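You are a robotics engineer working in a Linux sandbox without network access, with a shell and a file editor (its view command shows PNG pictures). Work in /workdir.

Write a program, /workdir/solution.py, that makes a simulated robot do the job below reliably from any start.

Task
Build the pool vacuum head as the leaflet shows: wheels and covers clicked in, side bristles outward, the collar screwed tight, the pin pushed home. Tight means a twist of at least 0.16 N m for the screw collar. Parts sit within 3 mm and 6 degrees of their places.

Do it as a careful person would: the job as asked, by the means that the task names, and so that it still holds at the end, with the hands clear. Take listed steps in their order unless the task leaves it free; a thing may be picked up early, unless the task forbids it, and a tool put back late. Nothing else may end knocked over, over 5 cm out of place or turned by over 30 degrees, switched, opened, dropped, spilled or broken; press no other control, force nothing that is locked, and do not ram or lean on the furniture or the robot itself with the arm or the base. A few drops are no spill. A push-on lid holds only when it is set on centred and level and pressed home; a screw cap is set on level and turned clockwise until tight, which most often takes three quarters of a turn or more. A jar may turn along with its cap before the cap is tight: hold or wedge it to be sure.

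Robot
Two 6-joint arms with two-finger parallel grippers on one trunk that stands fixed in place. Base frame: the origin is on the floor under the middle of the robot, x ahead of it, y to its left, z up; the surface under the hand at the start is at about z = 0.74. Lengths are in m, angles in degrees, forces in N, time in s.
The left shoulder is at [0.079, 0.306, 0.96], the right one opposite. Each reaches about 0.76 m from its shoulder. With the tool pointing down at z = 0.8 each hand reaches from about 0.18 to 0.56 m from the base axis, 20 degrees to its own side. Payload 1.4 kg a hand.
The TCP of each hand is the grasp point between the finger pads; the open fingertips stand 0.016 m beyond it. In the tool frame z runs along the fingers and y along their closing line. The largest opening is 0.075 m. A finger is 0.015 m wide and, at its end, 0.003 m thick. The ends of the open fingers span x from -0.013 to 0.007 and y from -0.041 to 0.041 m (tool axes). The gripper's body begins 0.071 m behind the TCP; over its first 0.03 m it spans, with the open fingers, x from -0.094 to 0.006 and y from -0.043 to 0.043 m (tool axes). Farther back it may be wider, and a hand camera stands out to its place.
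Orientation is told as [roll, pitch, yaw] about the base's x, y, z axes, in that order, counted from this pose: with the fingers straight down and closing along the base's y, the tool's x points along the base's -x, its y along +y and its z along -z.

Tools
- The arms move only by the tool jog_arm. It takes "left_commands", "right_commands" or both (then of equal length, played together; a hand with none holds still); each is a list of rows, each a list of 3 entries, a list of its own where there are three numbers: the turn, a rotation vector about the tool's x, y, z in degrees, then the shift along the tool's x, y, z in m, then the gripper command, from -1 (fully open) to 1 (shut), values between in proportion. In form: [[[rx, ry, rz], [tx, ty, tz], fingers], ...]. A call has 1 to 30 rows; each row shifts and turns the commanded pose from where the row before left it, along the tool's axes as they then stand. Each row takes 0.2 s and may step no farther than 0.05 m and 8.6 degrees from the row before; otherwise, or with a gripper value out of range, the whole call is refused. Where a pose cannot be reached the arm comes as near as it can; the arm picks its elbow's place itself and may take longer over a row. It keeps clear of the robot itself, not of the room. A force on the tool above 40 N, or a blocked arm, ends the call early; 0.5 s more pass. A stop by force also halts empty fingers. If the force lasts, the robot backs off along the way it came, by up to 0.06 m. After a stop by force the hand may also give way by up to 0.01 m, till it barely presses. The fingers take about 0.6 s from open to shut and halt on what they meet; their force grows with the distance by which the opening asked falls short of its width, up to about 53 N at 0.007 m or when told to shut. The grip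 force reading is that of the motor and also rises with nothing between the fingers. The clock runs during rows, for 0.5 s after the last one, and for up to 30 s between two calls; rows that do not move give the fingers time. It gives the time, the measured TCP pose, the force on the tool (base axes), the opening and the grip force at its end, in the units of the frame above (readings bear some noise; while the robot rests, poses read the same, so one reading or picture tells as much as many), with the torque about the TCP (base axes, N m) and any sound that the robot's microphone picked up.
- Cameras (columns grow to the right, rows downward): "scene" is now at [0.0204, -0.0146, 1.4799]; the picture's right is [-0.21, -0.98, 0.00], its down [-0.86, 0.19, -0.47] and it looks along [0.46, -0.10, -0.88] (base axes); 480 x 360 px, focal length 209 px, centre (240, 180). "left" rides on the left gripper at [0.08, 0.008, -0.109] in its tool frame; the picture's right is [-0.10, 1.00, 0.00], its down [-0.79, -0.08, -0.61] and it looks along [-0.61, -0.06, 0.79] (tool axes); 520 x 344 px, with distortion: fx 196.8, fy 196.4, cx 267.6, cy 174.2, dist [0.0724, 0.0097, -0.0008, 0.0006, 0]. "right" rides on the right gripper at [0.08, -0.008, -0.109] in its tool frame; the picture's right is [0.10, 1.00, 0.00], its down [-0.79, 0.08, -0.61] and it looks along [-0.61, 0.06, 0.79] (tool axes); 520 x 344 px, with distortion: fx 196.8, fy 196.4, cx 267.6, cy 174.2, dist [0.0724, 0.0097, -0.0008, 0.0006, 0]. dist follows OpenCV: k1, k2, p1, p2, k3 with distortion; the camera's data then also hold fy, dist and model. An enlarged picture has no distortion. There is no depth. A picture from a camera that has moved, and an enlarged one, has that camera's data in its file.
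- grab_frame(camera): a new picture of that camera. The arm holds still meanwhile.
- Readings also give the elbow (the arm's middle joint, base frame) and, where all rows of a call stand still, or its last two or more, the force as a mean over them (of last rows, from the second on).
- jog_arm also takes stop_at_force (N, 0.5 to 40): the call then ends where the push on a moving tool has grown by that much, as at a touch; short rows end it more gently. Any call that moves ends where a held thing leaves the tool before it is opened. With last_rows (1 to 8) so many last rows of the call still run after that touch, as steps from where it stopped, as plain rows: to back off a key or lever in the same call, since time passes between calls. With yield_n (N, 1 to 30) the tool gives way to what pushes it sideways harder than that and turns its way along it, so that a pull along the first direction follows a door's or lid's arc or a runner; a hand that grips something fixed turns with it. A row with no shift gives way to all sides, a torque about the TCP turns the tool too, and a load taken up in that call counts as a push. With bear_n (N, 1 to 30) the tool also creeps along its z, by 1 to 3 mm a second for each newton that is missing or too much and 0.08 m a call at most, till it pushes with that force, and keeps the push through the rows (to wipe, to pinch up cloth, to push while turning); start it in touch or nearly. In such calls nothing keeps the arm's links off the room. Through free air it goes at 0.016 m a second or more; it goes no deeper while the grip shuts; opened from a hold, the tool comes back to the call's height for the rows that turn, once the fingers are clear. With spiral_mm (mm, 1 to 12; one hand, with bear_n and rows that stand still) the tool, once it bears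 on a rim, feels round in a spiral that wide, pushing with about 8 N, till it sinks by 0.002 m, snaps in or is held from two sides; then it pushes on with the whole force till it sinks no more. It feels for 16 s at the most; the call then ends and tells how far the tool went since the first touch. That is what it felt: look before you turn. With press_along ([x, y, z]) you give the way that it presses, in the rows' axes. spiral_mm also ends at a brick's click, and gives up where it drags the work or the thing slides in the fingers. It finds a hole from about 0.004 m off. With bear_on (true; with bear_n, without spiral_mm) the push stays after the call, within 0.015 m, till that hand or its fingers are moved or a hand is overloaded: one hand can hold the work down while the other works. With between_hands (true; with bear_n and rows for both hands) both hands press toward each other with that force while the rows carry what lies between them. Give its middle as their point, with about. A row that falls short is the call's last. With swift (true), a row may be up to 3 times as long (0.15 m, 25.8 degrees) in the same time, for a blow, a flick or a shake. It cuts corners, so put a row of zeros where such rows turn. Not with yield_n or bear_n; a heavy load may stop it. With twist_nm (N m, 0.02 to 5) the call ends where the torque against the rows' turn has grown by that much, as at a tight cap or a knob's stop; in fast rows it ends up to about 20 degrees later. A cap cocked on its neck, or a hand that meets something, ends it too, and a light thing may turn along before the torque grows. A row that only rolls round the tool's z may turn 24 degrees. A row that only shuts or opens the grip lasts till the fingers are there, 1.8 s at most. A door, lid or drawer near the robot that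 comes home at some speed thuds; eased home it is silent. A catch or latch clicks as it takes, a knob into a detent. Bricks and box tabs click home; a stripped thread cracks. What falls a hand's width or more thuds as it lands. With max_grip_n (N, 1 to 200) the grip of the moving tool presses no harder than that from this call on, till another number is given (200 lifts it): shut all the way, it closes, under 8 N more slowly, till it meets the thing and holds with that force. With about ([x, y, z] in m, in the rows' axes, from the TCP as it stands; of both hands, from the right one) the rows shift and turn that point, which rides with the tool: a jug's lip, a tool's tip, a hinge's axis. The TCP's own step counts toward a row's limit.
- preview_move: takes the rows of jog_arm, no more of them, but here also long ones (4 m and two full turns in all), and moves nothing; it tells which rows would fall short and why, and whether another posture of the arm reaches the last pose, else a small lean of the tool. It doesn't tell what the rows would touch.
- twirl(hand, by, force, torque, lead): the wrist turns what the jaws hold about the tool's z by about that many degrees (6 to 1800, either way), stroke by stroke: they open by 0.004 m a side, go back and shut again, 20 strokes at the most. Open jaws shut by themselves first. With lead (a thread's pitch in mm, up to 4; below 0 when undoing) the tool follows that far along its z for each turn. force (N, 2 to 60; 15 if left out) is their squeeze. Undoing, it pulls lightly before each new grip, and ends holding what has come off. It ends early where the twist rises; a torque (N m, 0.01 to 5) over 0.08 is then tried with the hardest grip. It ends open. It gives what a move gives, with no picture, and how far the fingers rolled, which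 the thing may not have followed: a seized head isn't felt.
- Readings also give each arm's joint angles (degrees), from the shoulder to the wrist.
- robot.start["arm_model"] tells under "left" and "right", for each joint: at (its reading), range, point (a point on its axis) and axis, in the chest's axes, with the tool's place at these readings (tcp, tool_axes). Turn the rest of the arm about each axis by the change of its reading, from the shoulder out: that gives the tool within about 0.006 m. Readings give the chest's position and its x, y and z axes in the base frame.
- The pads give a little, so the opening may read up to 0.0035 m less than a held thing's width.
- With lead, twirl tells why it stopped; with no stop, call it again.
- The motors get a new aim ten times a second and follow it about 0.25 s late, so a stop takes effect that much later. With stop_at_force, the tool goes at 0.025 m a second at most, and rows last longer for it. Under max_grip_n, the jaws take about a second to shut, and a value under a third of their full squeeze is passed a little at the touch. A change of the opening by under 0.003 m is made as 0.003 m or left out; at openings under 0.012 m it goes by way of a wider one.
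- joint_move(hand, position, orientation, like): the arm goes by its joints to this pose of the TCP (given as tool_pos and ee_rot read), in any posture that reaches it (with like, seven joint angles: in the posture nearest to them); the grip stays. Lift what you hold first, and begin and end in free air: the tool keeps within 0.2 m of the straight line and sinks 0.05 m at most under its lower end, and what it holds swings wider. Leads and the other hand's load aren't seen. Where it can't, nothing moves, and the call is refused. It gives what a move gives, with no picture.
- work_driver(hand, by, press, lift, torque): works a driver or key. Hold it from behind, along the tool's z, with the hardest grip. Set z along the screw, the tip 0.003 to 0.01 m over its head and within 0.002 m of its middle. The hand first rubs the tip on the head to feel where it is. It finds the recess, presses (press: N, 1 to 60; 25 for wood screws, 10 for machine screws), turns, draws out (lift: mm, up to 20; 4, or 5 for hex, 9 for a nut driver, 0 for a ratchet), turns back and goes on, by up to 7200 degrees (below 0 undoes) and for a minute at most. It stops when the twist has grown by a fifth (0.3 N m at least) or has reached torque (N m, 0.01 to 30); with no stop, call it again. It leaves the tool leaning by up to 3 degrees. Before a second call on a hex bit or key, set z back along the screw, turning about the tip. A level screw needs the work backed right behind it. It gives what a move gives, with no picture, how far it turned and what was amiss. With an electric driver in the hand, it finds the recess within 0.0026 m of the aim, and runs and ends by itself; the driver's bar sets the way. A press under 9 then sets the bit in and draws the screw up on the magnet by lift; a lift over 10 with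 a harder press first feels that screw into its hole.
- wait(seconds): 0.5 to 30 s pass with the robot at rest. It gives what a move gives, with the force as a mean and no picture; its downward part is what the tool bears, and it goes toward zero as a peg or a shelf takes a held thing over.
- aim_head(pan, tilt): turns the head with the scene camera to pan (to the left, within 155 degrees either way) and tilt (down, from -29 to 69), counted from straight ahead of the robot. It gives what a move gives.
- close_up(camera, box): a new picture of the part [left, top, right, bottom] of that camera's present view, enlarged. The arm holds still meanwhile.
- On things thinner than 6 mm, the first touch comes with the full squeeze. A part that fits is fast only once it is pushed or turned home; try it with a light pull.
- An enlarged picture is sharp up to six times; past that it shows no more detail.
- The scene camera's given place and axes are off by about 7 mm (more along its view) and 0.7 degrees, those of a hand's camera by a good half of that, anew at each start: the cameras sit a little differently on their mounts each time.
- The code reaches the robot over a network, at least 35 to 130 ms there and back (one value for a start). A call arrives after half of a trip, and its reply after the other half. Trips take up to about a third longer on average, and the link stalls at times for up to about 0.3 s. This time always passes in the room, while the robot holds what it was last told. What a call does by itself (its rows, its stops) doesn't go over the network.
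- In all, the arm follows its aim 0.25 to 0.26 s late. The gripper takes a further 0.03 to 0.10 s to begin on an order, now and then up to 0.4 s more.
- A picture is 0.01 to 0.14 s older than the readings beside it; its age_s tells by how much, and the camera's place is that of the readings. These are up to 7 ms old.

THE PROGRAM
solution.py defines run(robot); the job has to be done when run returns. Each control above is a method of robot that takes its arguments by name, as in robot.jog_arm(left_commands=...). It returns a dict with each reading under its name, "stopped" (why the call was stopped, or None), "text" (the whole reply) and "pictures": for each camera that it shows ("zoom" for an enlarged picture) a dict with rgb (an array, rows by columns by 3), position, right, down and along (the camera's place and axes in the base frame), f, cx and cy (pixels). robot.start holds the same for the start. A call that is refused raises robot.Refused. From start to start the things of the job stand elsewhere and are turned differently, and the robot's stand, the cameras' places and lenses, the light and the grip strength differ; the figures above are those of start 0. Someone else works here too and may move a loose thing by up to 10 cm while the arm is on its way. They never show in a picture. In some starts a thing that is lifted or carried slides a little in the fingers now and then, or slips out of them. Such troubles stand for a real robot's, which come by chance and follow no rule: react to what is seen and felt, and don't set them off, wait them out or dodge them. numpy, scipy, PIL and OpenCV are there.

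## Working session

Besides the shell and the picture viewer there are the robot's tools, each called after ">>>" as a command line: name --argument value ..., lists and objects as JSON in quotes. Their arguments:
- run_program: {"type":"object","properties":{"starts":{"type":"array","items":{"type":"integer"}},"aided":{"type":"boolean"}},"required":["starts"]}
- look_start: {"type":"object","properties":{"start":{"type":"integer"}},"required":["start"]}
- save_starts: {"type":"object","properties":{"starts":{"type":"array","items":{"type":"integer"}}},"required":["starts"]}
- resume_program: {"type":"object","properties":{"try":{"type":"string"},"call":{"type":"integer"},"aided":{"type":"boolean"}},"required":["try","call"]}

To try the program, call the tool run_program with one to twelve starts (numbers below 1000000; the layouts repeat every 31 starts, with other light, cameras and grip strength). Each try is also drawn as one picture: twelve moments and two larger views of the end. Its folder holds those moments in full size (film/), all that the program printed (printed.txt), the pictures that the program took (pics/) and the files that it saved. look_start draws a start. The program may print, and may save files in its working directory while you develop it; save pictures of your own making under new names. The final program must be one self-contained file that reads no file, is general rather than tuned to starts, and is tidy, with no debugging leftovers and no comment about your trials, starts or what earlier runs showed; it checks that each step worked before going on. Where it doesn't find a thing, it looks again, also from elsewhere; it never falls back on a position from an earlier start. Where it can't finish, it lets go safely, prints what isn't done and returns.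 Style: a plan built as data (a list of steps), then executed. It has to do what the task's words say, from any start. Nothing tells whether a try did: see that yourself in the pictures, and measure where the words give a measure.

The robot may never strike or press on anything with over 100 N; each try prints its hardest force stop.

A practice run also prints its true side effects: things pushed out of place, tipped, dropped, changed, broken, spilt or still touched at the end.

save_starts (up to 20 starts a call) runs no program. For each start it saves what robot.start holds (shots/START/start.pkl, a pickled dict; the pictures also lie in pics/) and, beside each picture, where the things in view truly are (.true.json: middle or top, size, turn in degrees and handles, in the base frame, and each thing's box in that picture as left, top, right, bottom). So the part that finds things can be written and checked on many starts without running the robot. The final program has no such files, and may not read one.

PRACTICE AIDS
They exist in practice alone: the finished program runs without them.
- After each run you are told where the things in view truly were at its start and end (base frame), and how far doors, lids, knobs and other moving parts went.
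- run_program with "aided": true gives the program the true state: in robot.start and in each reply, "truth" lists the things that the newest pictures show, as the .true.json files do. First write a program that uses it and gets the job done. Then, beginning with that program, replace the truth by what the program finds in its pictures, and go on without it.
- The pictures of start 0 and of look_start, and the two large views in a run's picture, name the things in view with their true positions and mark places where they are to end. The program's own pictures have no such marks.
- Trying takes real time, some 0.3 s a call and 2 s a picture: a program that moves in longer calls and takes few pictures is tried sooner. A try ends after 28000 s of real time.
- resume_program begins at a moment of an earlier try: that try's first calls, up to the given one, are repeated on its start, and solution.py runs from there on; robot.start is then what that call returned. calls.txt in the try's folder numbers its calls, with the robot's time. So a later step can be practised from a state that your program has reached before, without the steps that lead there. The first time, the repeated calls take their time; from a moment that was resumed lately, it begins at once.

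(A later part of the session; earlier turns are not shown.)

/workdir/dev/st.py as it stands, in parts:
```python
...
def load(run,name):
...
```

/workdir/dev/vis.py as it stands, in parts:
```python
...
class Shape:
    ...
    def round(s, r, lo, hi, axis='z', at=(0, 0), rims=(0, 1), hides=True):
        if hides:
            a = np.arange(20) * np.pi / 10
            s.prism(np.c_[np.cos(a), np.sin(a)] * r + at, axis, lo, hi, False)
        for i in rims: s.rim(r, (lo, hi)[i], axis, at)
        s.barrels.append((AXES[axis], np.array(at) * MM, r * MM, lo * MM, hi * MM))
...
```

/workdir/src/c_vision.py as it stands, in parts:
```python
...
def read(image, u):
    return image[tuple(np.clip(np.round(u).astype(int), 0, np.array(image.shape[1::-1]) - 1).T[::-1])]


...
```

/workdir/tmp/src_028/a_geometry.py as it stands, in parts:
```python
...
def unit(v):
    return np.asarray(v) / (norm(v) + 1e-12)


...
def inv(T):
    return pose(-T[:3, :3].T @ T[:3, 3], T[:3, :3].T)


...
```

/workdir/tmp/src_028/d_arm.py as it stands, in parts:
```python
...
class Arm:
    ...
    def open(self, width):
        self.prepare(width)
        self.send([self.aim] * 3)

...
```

```bash
cd /workdir/dev; cat > /tmp/s2.py <<'EOF'
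from lib2 import *
import collections
R=collections.defaultdict(list)
for run in sorted(glob.glob('../runs/02[78]_start*')):
    D=pickle.load(open(run+'/data.pkl','rb')); seq=[]; last=None
    for f in D['fits']+[dict(stage='end')]:
        if f['stage']=='held': seq.append(f)
        else:
            if len(seq)>2 and last is not None and last['name']==seq[0]['name']:
                ray=unit((inv(seq[0]['tool'])@seq[0]['T'])[:3,3]-(inv(seq[0]['tool'])@seq[0]['cam'])[:3,3]); side=np.cross([0,1,0],ray)
                P=np.array([(inv(g['tool'])@g['T'])[:3,3] for g in seq])*1e3
                R[seq[0]['name']].append((run[8:],seq[0]['n'],(P-P[0])@ray,(P-P[0])@side,[round(g['q'],2) for g in seq],P[0]))
            seq=[]; last=f if f['stage']=='inspect' else None
for k,v in R.items():
    d=np.array([x[2][min(2,len(x[2])-1)] for x in v]); s=np.array([x[3][min(2,len(x[3])-1)] for x in v])
    print(k,len(v),'ray',np.percentile(d,[0,5,25,50,75,95,100]),'side',np.percentile(s,[0,5,25,50,75,95,100]))
for k in ('weight','cover','brush','wheel'):
  print(k)
  for x in sorted(R[k],key=lambda x:-abs(x[2][2]))[:8]: print('  ',x[0],x[1],x[2][1:5],x[3][1:5],x[4][:5])
EOF
PYTHONPATH=.:$PYTHONPATH python /tmp/s2.py; cd ..; cat > /tmp/s3.py <<'EOF'
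import re,glob,numpy as np
out=[]
for f in sorted(glob.glob('runs/02[678]_*/log.txt')):
    L=open(f).read().split('\n')
    for i,l in enumerate(L):
        if 'GATE 5 ' in l and 'passed' in l: out.append(float(L[i-1].split('standing')[1].split()[0]))
print(np.percentile(out,[0,5,25,50,75,90,95,100]),len(out))
EOF
python /tmp/s3.py
```

```text
wheel 96 ray [-3.34 -2.1  -1.46 -0.95 -0.51  0.29  0.87] side [-0.47 -0.2  -0.07 -0.01  0.06  0.2   2.72]
weight 95 ray [-3.22 -1.85 -0.89 -0.46 -0.25  0.41  4.53] side [-1.07 -0.4  -0.12 -0.08 -0.02  0.52  2.71]
cover 91 ray [-1.87 -1.53 -0.95 -0.71 -0.37  1.51  3.59] side [-0.32 -0.2  -0.1  -0.02  0.02  1.55  2.84]
brush 40 ray [-3.09 -1.68 -0.89 -0.24  0.17  1.08  1.5 ] side [-0.69 -0.66 -0.18 -0.06  0.02  0.24  0.36]
ring 20 ray [-1.01 -0.98 -0.56 -0.26 -0.08  0.6   1.92] side [-0.11 -0.08 -0.01  0.    0.03  0.07  0.09]
swivel 18 ray [-3.94 -2.54 -1.44 -0.78 -0.3   0.3   0.76] side [-0.78 -0.37 -0.06  0.08  0.18  0.38  0.47]
collar 18 ray [-0.47 -0.4  -0.17 -0.09  0.    0.16  0.29] side [-0.1  -0.1  -0.06 -0.01  0.01  0.03  0.03]
fork 19 ray [-2.74 -1.58 -0.52 -0.09  0.56  1.66  2.31] side [-0.52 -0.11 -0.    0.05  0.2   0.89  1.34]
pin 18 ray [-2.72 -2.32 -1.21 -0.43  0.07  3.22  8.92] side [-0.17 -0.11 -0.06 -0.03  0.05  0.67  3.11]
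weight
   028_start25 185 [4.15 4.53 3.97] [-0.97 -0.47 -0.36] [0.61, 0.49, 0.53, 0.58]
   027_start200 125 [-4.97 -3.22 -3.54] [0.86 0.01 0.15] [0.62, 0.66, 0.56, 0.67]
   027_start205 132 [-2.13 -2.63 -1.83] [-0.3  -0.31 -0.38] [0.63, 0.68, 0.56, 0.64]
   027_start194 120 [-2.16 -2.39 -1.3 ] [-0.37 -0.43 -0.48] [0.65, 0.69, 0.58, 0.66]
   028_start29 112 [-2.57 -2.14 -2.41 -1.95] [-0.75 -0.48 -0.47 -0.51] [0.55, 0.66, 0.58, 0.58, 0.68]
   027_start200 137 [-1.37 -1.86 -1.17] [-0.33 -0.38 -0.45] [0.58, 0.64, 0.62, 0.62]
   027_start186 147 [-1.33 -1.84 -1.65] [-0.29 -0.33  0.25] [0.61, 0.66, 0.64, 0.67]
   028_start26 90 [0.83 1.5  1.34 1.31] [0.22 0.35 0.35 0.36] [0.74, 0.69, 0.58, 0.69, 0.69]
cover
   028_start28 157 [3.56 3.59 3.75 3.58] [2.4  2.37 2.41 2.36] [0.67, 0.75, 0.72, 0.69, 0.74]
   027_start186 213 [2.86 2.94 3.06 3.01] [0.26 0.23 0.23 0.18] [0.77, 0.8, 0.84, 0.82, 0.83]
   028_start21 188 [1.87 1.98 1.96 1.94] [1.55 1.57 1.54 1.58] [0.72, 0.79, 0.77, 0.76, 0.83]
   028_start20 232 [-1.68 -1.87 -1.88 -1.86] [-0.23 -0.25 -0.21 -0.21] [0.72, 0.82, 0.82, 0.82, 0.82]
   027_start198 221 [-1.25 -1.84 -1.38 -1.81] [-0.15 -0.32 -0.11 -0.34] [0.61, 0.72, 0.68, 0.69, 0.72]
   027_start200 214 [-1.7  -1.82 -2.   -1.87] [-0.15 -0.17 -0.1  -0.13] [0.7, 0.81, 0.8, 0.79, 0.81]
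   028_start21 174 [1.89 1.78 1.77 1.66] [2.11 2.06 2.03 1.91] [0.6, 0.65, 0.7, 0.65, 0.71]
   027_start200 195 [-1.56 -1.76 -1.88 -1.83] [-0.12 -0.08 -0.19 -0.13] [0.62, 0.71, 0.68, 0.66, 0.7]
brush
   028_start191 212 [-3.04 -3.09 -3.26 -3.93] [-0.48 -0.52 -0.52 -0.61] [0.47, 0.5, 0.48, 0.49, 0.51]
   028_start24 290 [ 0.09 -1.76 -2.18 -2.93] [-0.29 -0.67 -0.76 -0.86] [0.41, 0.4, 0.44, 0.42, 0.43]
   028_start20 268 [-1.37 -1.68 -1.59 -1.76] [-0.43 -0.47 -0.47 -0.49] [0.48, 0.51, 0.53, 0.52, 0.47]
   027_start204 286 [-1.   -1.6  -1.88 -1.62] [-0.54 -0.59 -0.6  -0.62] [0.47, 0.54, 0.52, 0.51, 0.48]
   028_start27 254 [1.52 1.5 ] [0.36 0.36] [0.72, 0.71, 0.68]
   027_start200 258 [-0.36 -1.44  0.78 -0.09] [-0.29  0.34  0.57 -0.26] [0.55, 0.55, 0.48, 0.46, 0.5]
   027_start189 317 [-0.67 -1.41 -1.32 -1.44] [-0.62 -0.69 -0.67 -0.76] [0.44, 0.49, 0.48, 0.5, 0.44]
   027_start187 251 [ 0.94 -1.41 -1.66 -1.65] [-0.23 -0.58 -0.65 -0.64] [0.49, 0.49, 0.55, 0.54, 0.53]
wheel
   028_start21 28 [-1.97 -3.34 -3.58 -3.36] [-0.35 -0.45 -0.46 -0.39] [0.43, 0.49, 0.46, 0.49, 0.52]
   028_start30 89 [-1.12 -2.65 -2.42 -2.35] [ 0.03 -0.18 -0.08 -0.03] [0.42, 0.47, 0.55, 0.53, 0.54]
   028_start20 28 [-2.1  -2.57 -2.54 -2.24] [0.05 0.07 0.08 0.  ] [0.42, 0.54, 0.51, 0.56, 0.54]
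   028_start191 60 [-1.92 -2.23 -2.19 -2.13] [-0.2  -0.25 -0.23 -0.27] [0.43, 0.7, 0.69, 0.67, 0.62]
   027_start191 65 [-1.33 -2.15 -2.28 -2.31] [-0.15 -0.22 -0.23 -0.25] [0.46, 0.61, 0.69, 0.72, 0.65]
   028_start30 68 [-1.84 -2.09 -2.16 -2.25] [-0.1  -0.1  -0.07 -0.09] [0.44, 0.54, 0.52, 0.54, 0.53]
   027_start198 52 [-1.47 -1.97 -1.71 -1.48] [-0.12 -0.06 -0.08 -0.11] [0.44, 0.52, 0.46, 0.5, 0.53]
   028_start23 28 [-1.17 -1.95 -2.12 -2.11] [-0.03 -0.07 -0.04 -0.05] [0.5, 0.6, 0.68, 0.6, 0.64]
[-1.4  -0.3   0.05  0.4   1.1   1.8   2.07  2.4 ] 107
```

```bash
cd /workdir; ls; wc -l src/*.py; cat tools/ed.py; cat tools/build.py
```

```text
dev
pics
runs
shots
solution.py
src
start0
tmp
tools
   187 src/a_geometry.py
   321 src/b_models.py
   361 src/c_vision.py
   351 src/d_arm.py
   268 src/e_bench.py
   299 src/f_plan.py
   619 src/g_job.py
   232 src/h_steps.py
  2638 total
def sub(f,a,b,n=1):
    s=open(f).read(); assert s.count(a)>=1,(f,a); assert n==0 or s.count(a)==n,(f,a,s.count(a)); open(f,'w').write(s.replace(a,b))
def between(f,a,b,new):
    s=open(f).read(); i=s.index(a); j=s.index(b,i+1) if b else len(s); open(f,'w').write(s[:i]+new+s[j:])
A,B,C,D,E,F,G,H=['/workdir/src/'+n+'.py' for n in 'a_geometry b_models c_vision d_arm e_bench f_plan g_job h_steps'.split()]
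"""build.py [main file] [state.pkl]: development build; build.py final: the clean one."""
import sys,glob,os,base64,re
os.chdir('/workdir')
src=''.join(open(f).read() for f in sorted(glob.glob('src/*.py')))
if sys.argv[1]=='final':
    src=''.join(l for l in src.splitlines(True) if not l.rstrip().endswith('# DEV'))
else:
    src+=open('dev/hooks.py').read()
    if len(sys.argv)>2: src+='STATE = pickle.loads(__import__("base64").b64decode(%r))\n'%base64.b64encode(open(sys.argv[2],'rb').read())
    src+=open(sys.argv[1]).read()
open('solution.py','w').write(src); compile(src,'solution.py','exec'); print(len(src.splitlines()),'lines')
```

```bash
cd /workdir; cat src/a_geometry.py src/b_models.py
```

```text
from contextlib import suppress
from dataclasses import dataclass, replace
from functools import lru_cache

import cv2
import numpy as np
from scipy.linalg import eigvalsh
from scipy.optimize import least_squares
from scipy.spatial import ConvexHull
from scipy.spatial.transform import Rotation
from scipy.special import ndtr

MM = 1e-3
DEG = np.pi / 180
TABLE = 0.74
UP = np.array([0.0, 0.0, 1.0])
DOWN = np.diag([-1.0, 1.0, -1.0])


# ---------------------------------------------------------------- geometry

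def rot(v):
    """The rotation matrix of a rotation vector."""
    a = np.sqrt(v[0] ** 2 + v[1] ** 2 + v[2] ** 2) + 1e-12
    K = np.array([[0, -v[2], v[1]], [v[2], 0, -v[0]], [-v[1], v[0], 0]]) / a
    return np.eye(3) + np.sin(a) * K + (1 - np.cos(a)) * K @ K


def rx(a):
    return rot((a, 0, 0))


def ry(a):
    return rot((0, a, 0))


def rz(a):
    return rot((0, 0, a))


def rotvec(R):
    return Rotation.from_matrix(R).as_rotvec()


def angle(R):
    return np.arccos(np.clip((np.trace(R) - 1) / 2, -1, 1))


def turn_onto(a, b):
    """The least rotation that takes direction a to direction b."""
    v = np.cross(a, b)
    return rot(unit(v) * np.arctan2(norm(v), np.dot(a, b)))


def norm(v):
    return float(np.linalg.norm(v))


def unit(v):
    return np.asarray(v) / (norm(v) + 1e-12)


def pose(p=(0, 0, 0), R=None):
    T = np.eye(4)
    T[:3, 3] = p
    if R is not None:
        T[:3, :3] = R
    return T


def inv(T):
    return pose(-T[:3, :3].T @ T[:3, 3], T[:3, :3].T)


def shifted(T, d):
    return pose(T[:3, 3] + d, T[:3, :3])


def turned(T, R):
    """The pose T turned about its own origin by R, given in the outer frame."""
    return pose(T[:3, 3], R @ T[:3, :3])


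def apply(T, P):
    return P @ T[:3, :3].T + T[:3, 3]


def offset(A, B):
    """Shift and turn, in the outer frame, that take pose A to pose B."""
    return np.r_[B[:3, 3] - A[:3, 3], rotvec(B[:3, :3] @ A[:3, :3].T)]


def moved(T, x):
    return pose(T[:3, 3] + x[:3], rot(x[3:]) @ T[:3, :3])


def circle(n, start=0.0):
    a = (np.arange(n) + start) * 2 * np.pi / n
    return np.c_[np.cos(a), np.sin(a)]


def grid(*axes):
    return np.stack(np.meshgrid(*axes, indexing='ij'), -1).reshape(-1, len(axes))


AXES = {'z': np.eye(3), 'x': np.eye(3)[[2, 0, 1]], 'y': np.eye(3)[[1, 2, 0]]}


class Shape:
    """Convex solids, which hide what is behind them, and the edges that a picture shows. Built in mm."""

    def __init__(self):
        self.corners, self.planes, self.lines, self.rims, self.barrels = [], [], [], [], []

    def solid(self, points):
        points = np.array(points, float) * MM
        planes = ConvexHull(points).equations
        self.corners.append(points)
        self.planes.append(planes[np.unique(planes.round(6), axis=0, return_index=True)[1]].astype(np.float32))

    def path(self, points):
        points = np.array(points, float) * MM
        self.lines += zip(points, points[1:])

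    def loop(self, points):
        self.path([*points, points[0]])

    def prism(self, outline, axis, lo, hi, edges=True):
        a, b = (np.array([[u, v, w] for u, v in outline], float) @ AXES[axis].T for w in (lo, hi))
        self.solid(np.r_[a, b])
        if edges:
            self.loop(a)
            self.loop(b)
            self.lines += zip(a * MM, b * MM)

    def box(self, x, y, z, edges=True):
        self.prism([(x[0], y[0]), (x[1], y[0]), (x[1], y[1]), (x[0], y[1])], 'z', *z, edges)

    def rim(self, r, height, axis='z', at=(0, 0)):
        self.rims.append((AXES[axis], np.array([*at, height]) * MM, r * MM))

    def drum(self, r, lo, hi, axis='z', at=(0, 0), rims=(0, 1), bore=0):
        """A cylinder, or a tube where a bore is given."""
        ring = circle(16)
        if bore:
            for a, b in zip(ring, np.roll(ring, 1, 0)):
                self.prism(np.array([a * r, b * r, b * bore * 1.02, a * bore * 1.02]) + at, axis, lo, hi, False)
        else:
            self.prism(ring * r + at, axis, lo, hi, False)
        for i in rims:
            self.rim(r, (lo, hi)[i], axis, at)
        self.barrels.append((AXES[axis], np.array(at) * MM, r * MM, lo * MM, hi * MM))

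    def samples(self, eye, gap):
        """Points on the edges and on the outlines of round sides as seen from eye, and their tangents."""
        lines, points, tangents = list(self.lines), [], []
        for A, at, r, lo, hi in self.barrels:
            e = (eye @ A)[:2] - at
            for side in (-1, 1):
                a = np.arctan2(e[1], e[0]) + side * np.arccos(r / max(norm(e), r * 1.001))
                c = at + r * np.array([np.cos(a), np.sin(a)])
                lines.append((A @ [*c, lo], A @ [*c, hi]))
        a, b = np.array(lines).transpose(1, 0, 2)
        length = np.linalg.norm(b - a, axis=1)
        n = np.floor(length / gap + 0.37).astype(int)
        i = np.repeat(np.arange(len(n)), n)
        t = (np.arange(n.sum()) - np.repeat(np.cumsum(n) - n, n) + 0.5) / n[i]
        points.append(a[i] + t[:, None] * (b - a)[i])
        tangents.append((b - a)[i] / length[i, None])
        for A, centre, r in self.rims:
            c = circle(max(6, int(2 * np.pi * r / gap)), 0.3)
            points.append((centre + r * c @ np.eye(3)[:2]) @ A.T)
            tangents.append(c @ [[0, 1, 0], [-1, 0, 0]] @ A.T)
        return np.vstack(points), np.vstack(tangents)

    def hides(self, P, eye, grow=-0.12 * MM):
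        """Which of the points P a solid, grown by so much, hides from eye."""
        if not len(P) or not self.planes:
            return np.zeros(len(P), bool)
        E = np.vstack(self.planes) - np.float32([0, 0, 0, grow])
        first = np.cumsum([0] + [len(e) for e in self.planes[:-1]])
        a = E[:, :3] @ P.T.astype(np.float32) + E[:, 3:]
        b = (E[:, :3] @ eye.astype(np.float32) + E[:, 3])[:, None]
        t = a / np.where(a == b, np.float32(1e-9), a - b)
        enter = np.maximum.reduceat(np.where(a > 0, np.where(b > 0, 9, t), 0), first)
        leave = np.minimum.reduceat(np.where(b > 0, t, 1), first)
        return (enter < leave).any(0)


# ---------------------------------------------------------------- the things, in mm

PLATE = 16 * MM
SIGNS = (-1, 1)
CORNERS = [(1, 1), (1, -1), (-1, 1), (-1, -1)]


def oblong(x, y, half_x, half_y, z):
    return [(x + a * half_x, y + b * half_y, z) for a, b in ((-1, -1), (1, -1), (1, 1), (-1, 1))]


def wall(shape, axis, inner, side, span, thick, high, bevel):
    """A wall along an axis, from `inner` outward to that side, with a lead-in on its inner top edge."""
    outer = inner + side * thick
    section = [(inner, 0), (outer, 0), (outer, high), (inner + side * bevel, high), (inner, high - 1.5 * bevel)]
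    shape.prism(section if axis == 'x' else [(v, u) for u, v in section], axis, *span)


def plate_shape():
    s = Shape()
    s.loop(oblong(0, 0, 75, 180, 0))
    s.box((-75, 75), (-180, 180), (-5.6, 0), False)
    for a, b in CORNERS:
        s.loop(oblong(36 * a, 134 * b, 21.5, 8.5, 0))
    return s


def deck_shape():
    s = plate_shape()
    s.loop(oblong(0, 0, 75, 180, -5.6))
    for a, b in CORNERS:
        x, slot, frame = 36 * a, 134 * b, 77 * b
        for c in SIGNS:
            wall(s, 'x', slot + 17.2 * c, c, (x - 8.05, x + 8.05), 4.25, 10.6, 1.6)
            for d in SIGNS:
                wall(s, 'y', x + 3.8 * d, d, (slot + 8.9 * c, slot + 17.4 * c), 4.25, 10.6, 1.6)
            wall(s, 'x', frame + 27.4 * c, c, (x - 18.7, x + 18.7), 3.3, 5, 1.3)
            wall(s, 'y', x + 15.4 * c, c, (frame - 27.4, frame + 27.4), 3.3, 5, 1.3)
    for c in SIGNS:
        s.box((-22, 22), (169 * c - 1.95, 169 * c + 1.95), (0, 17.2))
        s.box((54 + 11.67 * c, 54 + 14.17 * c), (-12.3, 12.3), (0, 15.6))
        s.rim(4.4, 5.9 * c, 'y', (34.2, 54))
    s.box((43.2, 64.8), (-5.9, 5.9), (0, 43.85))
    s.box((48.4, 59.6), (18.7, 22.25), (0, 39.65))
    s.drum(21.85, 0, 16, rims=(0,))
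    s.drum(22.1, 16, 29.7, rims=(1,))
    s.drum(21.85, 29.7, 32.6, rims=(1,))
    s.drum(16.45, 32.6, 45.5)
    s.prism(circle(16) * 15.3, 'z', 45.5, 47.1, False)
    s.rim(15.3, 47.1)
    s.rim(13.3, 47.1)
    return s


def wheel_shape():
    s = Shape()
    s.drum(20, -5.85, 5.85, 'y')
    s.prism(circle(16) * 18.8, 'y', -7.06, 7.06, False)
    s.drum(3.5, -17.4, 17.4, 'y')
    for c in SIGNS:
        s.rim(15.9, 7.06 * c, 'y')
        s.rim(18.8, 7.06 * c, 'y')
    return s


def block_shape(x, y, z):
    s = Shape()
    s.box((-x, x), (-y, y), (-z, z))
    return s


def weight_shape():
    s = block_shape(14.8, 26.8, 8.45)
    for c in SIGNS:
        s.path([(4.8 * c, -10, 8.45), (4.8 * c, 10, 8.45)])
    return s


def brush_shape():
    s = block_shape(28.5, 8.33, 11.84)
    s.box((-25.55, 25.55), (8.33, 21.2), (-8.5, 1.5))
    s.loop(oblong(0, 0, 22.3, 2.3, -11.84))
    return s


def ring_shape():
    s = Shape()
    s.drum(21.5, -1.8, 1.8, bore=16.93)
    for c in SIGNS:
        s.rim(16.93, 1.8 * c)
    return s


def swivel_shape():
    s = Shape()
    s.drum(21.3, -29, -27)
    s.drum(19.2, -27, 27, rims=(0,))
    s.prism(circle(16) * 18.3, 'z', 27, 29, False)
    s.rim(18.3, 29)
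    s.rim(15.9, 29)
    return s


def collar_shape():
    s = Shape()
    s.drum(27.5, -11.9, 11.9)
    s.rim(19.9, 11.9)
    return s


def fork_shape():
    s = Shape()
    s.drum(14, -8.5, 62)
    s.rim(11.3, 62)
    s.box((-10.8, 10.8), (-12.3, 12.3), (-16.7, -8.5))
    for c in SIGNS:
        s.box((-10.8, 10.8), (6.5 * c, 12.3 * c), (-62, -16.7))
        s.rim(4.35, 12.3 * c, 'y', (-27.7, 0))
    return s


def pin_shape():
    s = block_shape(7.8, 9.7, 7.8)
    s.drum(3.95, 9.7, 38, 'y')
    s.prism(circle(16) * 2.4, 'y', 38, 39.5, False)
    s.rim(2.4, 39.5, 'y')
    return s


def stand_shape():
    s = Shape()
    s.box((-27, 27), (-27, 27), (0, 3))
    s.box((-30, 30), (-9, 9), (3, 14))
    return s


def tray_shape():
    s = Shape()
    s.box((-135, 135), (-26, 26), (0, 3))
    for x in (-100, -33, 33, 100):
        s.box((x - 19, x + 19), (-11, 11), (3, 9))
    return s


def finger_shape(opening):
    """The fingers in the tool frame: their solids, and their outline as the hand's camera sees it."""
    s = Shape()
    knuckle = [(8.2, 0, -12.3), (8.2, 7.4, -12.3), (-29, 0, -12.3), (-29, 4, -12.3)]
    for c in SIGNS:
        def placed(points):
            return [(x, c * (opening / MM / 2 + thick), z) for x, thick, z in points]
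        s.solid(placed([(7, 0, 16), (7.8, 2.6, 15.7), (-3.5, 0, 16), (-3.5, 2.6, 15.7), *knuckle]))
        s.solid(placed([(8.5, 22, -47.6), (8.5, 1, -66), (8.5, 22, -66), (-60, 2, -47), (-60, 12, -66), *knuckle]))
        s.path(placed([(-45.4, 2.1, -30), (-16.1, 0.1, 1.7), (-3.45, 0.1, 15.9), (7, 0.1, 16), (7.8, 2.58, 15.7),
                       (8.2, 7.42, -12.3), (8.5, 22, -47.6)]))
    return s


def hand_shape(opening):
    s = finger_shape(opening)
    s.box((-94, 8), (-47, 47), (-135, -66), False)
    return s


def spins(axis, degrees):
    return [rot(np.eye(3)['xyz'.index(axis)] * a * DEG) for a in degrees]


def seat(x, y, z, yaw=0):
    return pose(np.array([x, y, z]) * MM, rz(yaw * DEG))


@dataclass
class Pinch:
    """A way to hold a part: the fingertips' place and the tool's axes in the part's frame."""
    tool: np.ndarray
    width: float
    cost: float
    fits: bool


def pinches(at, width, headings, leans=range(-30, 51, 10), cost=0.0, fits=True, frame=np.eye(3)):
    """Holds from above at that point, closing along the y of each heading; `fits` if they serve at the seat."""
    return [Pinch(pose(np.array(at) * MM, frame @ rz(h * DEG) @ ry(-a * DEG) @ DOWN) @ pose(-FINGERTIPS),
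                  width * MM, cost, fits) for h in headings for a in leans]


@dataclass(eq=False)
class Kind:
    name: str
    shape: Shape
    tone: str
    period: int                                         # yaw after which it looks the same; 0 if round
    plain: float                                        # the rating at which a picture plainly shows it
    pinches: list = ()
    seats: list = ()                                    # its places in the deck's frame
    gates: tuple = ()                                   # narrows: mm before the seat, and the play to either side
    nose: float = 0                                     # mm from its origin to what leads through the gates
    pushes: tuple = (6,)                                # N with which it is pushed home, in turn
    clicks: bool = False
    squeeze: float = 50
    same: list = (np.eye(3),)                           # turns that leave it as it is
    either: list = None                                 # those of them that the hand may have at the seat
    rests: list = (np.eye(3),)                          # the ways it can lie
    inward: tuple = (0, 0, -1)
    floor: float = 0.0                                  # the height of what it lies on at first
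    short: float = 0                                    # mm before the seat at which it is let go
    weight: float = 0.2
    aim: float = 1.5                                    # mm by which the fingers may miss their place on it
    farther: float = 0                                  # mm by which its rounded edges make it look farther away
    proud: float = 2.5                                  # mm by which it may stand before its seat when let go
    zoom: float = 2.2
    flattest: float = 12                                # degrees over level from which its seat can't be sighted
    tilt: float = 0                                     # degrees by which it leans ahead on its way into the seat

    def entering(self, seat):
        pivot = UP * (20 - self.nose) * MM
        return seat @ pose(pivot, ry(self.tilt * DEG)) @ pose(-pivot)

    def top(self, T):
        return apply(T, np.vstack(self.shape.corners))[:, 2].max()

    def bottom(self, T):
        return apply(T, np.vstack(self.shape.corners))[:, 2].min()

    def lying(self, R, x, y, floor=None):
        floor = self.floor if floor is None else floor
        return pose((x, y, TABLE + floor - (np.vstack(self.shape.corners) @ R[2]).min()), R)

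    def settled(self, T):
        """The pose T, tilted to the nearest of the ways to lie."""
        up = T[2, :3]
        rests = [S @ R[2] for R in self.rests for S in self.same] + [*np.eye(3), *-np.eye(3)]
        return turned(T, turn_onto(T[:3, :3] @ max(rests, key=lambda rest: rest @ up), UP))

    def like(self, T, other):
        """Of the poses that look the same as T, the one turned most like the other."""
        twins = HALF if self.period == 180 and len(self.same) == 1 else self.same
        return pose(T[:3, 3], min((T[:3, :3] @ S for S in twins), key=lambda R: angle(R.T @ other[:3, :3])))

    def guesses(self, x, y, step, near=True):
        """The ways in which it may lie there; only a near look tells whether it is still on its first floor."""
        return [self.lying(rz(a * DEG) @ R, x, y, floor) for floor in {self.floor, self.floor * (not near)}
                for i, R in enumerate(self.rests) for a in range(0, 360 if i else max(1, self.period), step)]

    def tumbles(self):
        """Rotations that cover all the ways in which it may have fallen."""
        ups = []
        for up in map(unit, grid(*[[1e-6, -1, 1, -0.4, 0.4]] * 3)[1:]):
            if all(up @ S @ other < 0.96 for other in ups for S in self.same):
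                ups.append(up)
        return [rz(a * DEG) @ turn_onto(up, UP) for up in ups for a in range(0, 360, 18)]

    def attitudes(self):
        """More ways to set it down: tilted, so that it falls upright, or on another of its sides."""
        x, y, z = np.ptp(np.vstack(self.shape.corners), axis=0)
        tilt = min(20, np.arctan(min(x, y) / z) / 2 / DEG)
        tilts = (tilt, -tilt)[:1 + (self.period == 360)]
        long, short = 'xy' if x > y else 'yx'
        return spins(long, (*tilts, 90, 90 + tilt / 2, 180)) + spins(short, (*tilts, 90))

    def rolled_pinches(self):
        """Holds from all round, by which it is righted after a fall."""
        widths = {h: p.width / MM for p in self.pinches for h in range(0, self.period or 90, 90)
                  if abs(rz(h * DEG)[:, 1] @ p.tool[:3, 1]) > 0.99}
        middle, leans = (0, 0, 30 * (self is FORK)), range(-180, 180, 12)
        height = np.ptp(np.vstack(self.shape.corners)[:, 2]) / MM
        holds = [p for h, width in widths.items() for p in pinches(middle, width, [h], leans, 1.5, False)]
        if 10 < height < 30:
            outward = np.maximum(0, abs(self.shape.corners[0]).max(0) - 8 * MM)
            holds += [replace(p, tool=shifted(p.tool, -p.tool[:3, 2] * outward))
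                      for p in pinches(middle, height, [0], leans[::2], 2.5, False, rx(90 * DEG))]
        return holds


FINGERTIPS = np.array([1.5, 0, 11]) * MM
BRUSH_ROWS = [(grid(np.linspace(-23, 23, 29), [y], [z]) * MM, y > 9) for y, z in (     # and whether they are bristly
    (12, 1.5), (17, 1.5), (21.2, -0.8), (21.2, -6.2), (12, -8.5), (17, -8.5), (-8.33, -7), (-8.33, -1), (-3, 11.84))]
ROUND, HALF = spins('z', range(0, 360, 15)), spins('z', (0, 180))
FLIPS = HALF + spins('x', [180]) + spins('y', [180])

DECK = Kind('deck', deck_shape(), 'blue', 360, 1.3, floor=PLATE - 5.6 * MM)
DECK_PLATE = plate_shape()
TRAY = Kind('tray', tray_shape(), 'card', 180, 1.3)
STAND = Kind('stand', stand_shape(), 'card', 180, 1.1)
WHEEL = Kind('wheel', wheel_shape(), 'white', 180, 0.95,
             pinches((0, 0, 15), 14.1, [0]) + pinches((0, 0, 0), 40, [90], range(-90, 91, 10), 1, False),
             [seat(36 * a, 134 * b, 4.3) for a, b in CORNERS], [(26.3, 4, 1.8), (16.5, 4, 1.4), (10, 1.9, 1.4)],
             pushes=(10, 20), clicks=True, same=[S @ H for S in spins('y', range(0, 360, 15)) for H in HALF],
             either=HALF, rests=[np.eye(3), rx(56 * DEG)], farther=-1.2)
WEIGHT = Kind('weight', weight_shape(), 'grey', 180, 1.35,
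              pinches((0, 0, 5.5), 29.6, [90]) + pinches((0, 0, 5.5), 53.6, [0], cost=1),
              [seat(36 * a, 77 * b, 8.45) for a, b in CORNERS], [(5, 1.4, 1.4)], 8.45, weight=2.2, same=HALF,
              farther=-1, proud=1.2)
COVER = Kind('cover', block_shape(18.4, 30.5, 7.5), 'yellow', 180, 1.5,
             pinches((0, 0, 3.5), 36.8, [90]) + pinches((0, 0, 3.5), 61, [0], cost=1.5),
             [seat(36 * a, 77 * b, 12.5) for a, b in CORNERS], [(11.9, 0.55, 0.55)], 7.5, pushes=(10, 20), clicks=True,
             squeeze=40, same=HALF, farther=1.3)
BRUSH = Kind('brush', brush_shape(), 'dark', 360, 1.45,
             pinches((0, 0, 4), 57, [90, 270]) + pinches((0, 0, 9.5), 16.7, [0, 180], cost=0.7),
             [seat(0, 169, 11.84), seat(0, -169, 11.84, 180)], [(20, 0.6, 1.2)], 11.84, pushes=(10, 18), farther=-1)
RING = Kind('ring', ring_shape(), 'red', 0, 1.4,
            pinches((0, 0, 3), 43, [0], range(-20, 41, 10)) + pinches((0, 0, 4.8), 43, [0], range(-10, 11, 10), 2),
            [seat(0, 0, 36)], [(12.9, 1.3, 1.3)], 1.8, pushes=(), squeeze=10, same=ROUND, short=2, aim=0.8, proud=4,
            floor=14 * MM, farther=-1.5, flattest=16)
SWIVEL = Kind('swivel', swivel_shape(), 'white', 0, 0.95, pinches((0, 0, 12), 38.4, [0]),
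              [seat(0, 0, 67.8)], [(8.4, 1.3, 1.3)], 29, squeeze=30, same=ROUND, farther=-1.4, flattest=0)
COLLAR = Kind('collar', collar_shape(), 'dark', 0, 1.45, pinches((0, 0, 3), 55, [0], range(-10, 41, 10)),
              [seat(0, 0, 35.2)], [(73.5, 3, 3), (50, 1.4, 1.4)], pushes=(4,), squeeze=30, same=ROUND, short=8, proud=11)
FORK = Kind('fork', fork_shape(), 'white', 180, 0.85,       # from ahead, the swivel would hide its seat
            pinches((0, 0, 30), 28, (45, 135)) + pinches((0, 0, 30), 28, (60, 120), cost=0.4)
            + pinches((0, 0, 30), 28, (75, 90, 105), cost=1.2) + pinches((0, 0, 30), 28, (-25, 0, 25), fits=False),
            [seat(54, 0, 62)], [(45.2, 2, 0.35), (14.5, 1.5, 3)], 62, same=HALF, zoom=2.0, tilt=7)
PIN = Kind('pin', pin_shape(), 'orange', 360, 1.4,          # the more the hand leans, the less the pin's tip shows
           [pinches((0, -4, 3.5), 15.6, [90], [lean], 0.25 * (lean - 36))[0] for lean in (36, 39, 42)]
           + pinches((0, 0, 3), 15.6, [90, 270], fits=False),
           [seat(54, -21.8, 34.2)], [(32.5, 1.5, 1.5)], 39.5, inward=(0, 1, 0), short=12, proud=21, farther=2.5,
           zoom=2.6, flattest=0)
PARTS = [WHEEL, WEIGHT, COVER, BRUSH, RING, SWIVEL, COLLAR, FORK, PIN]
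```

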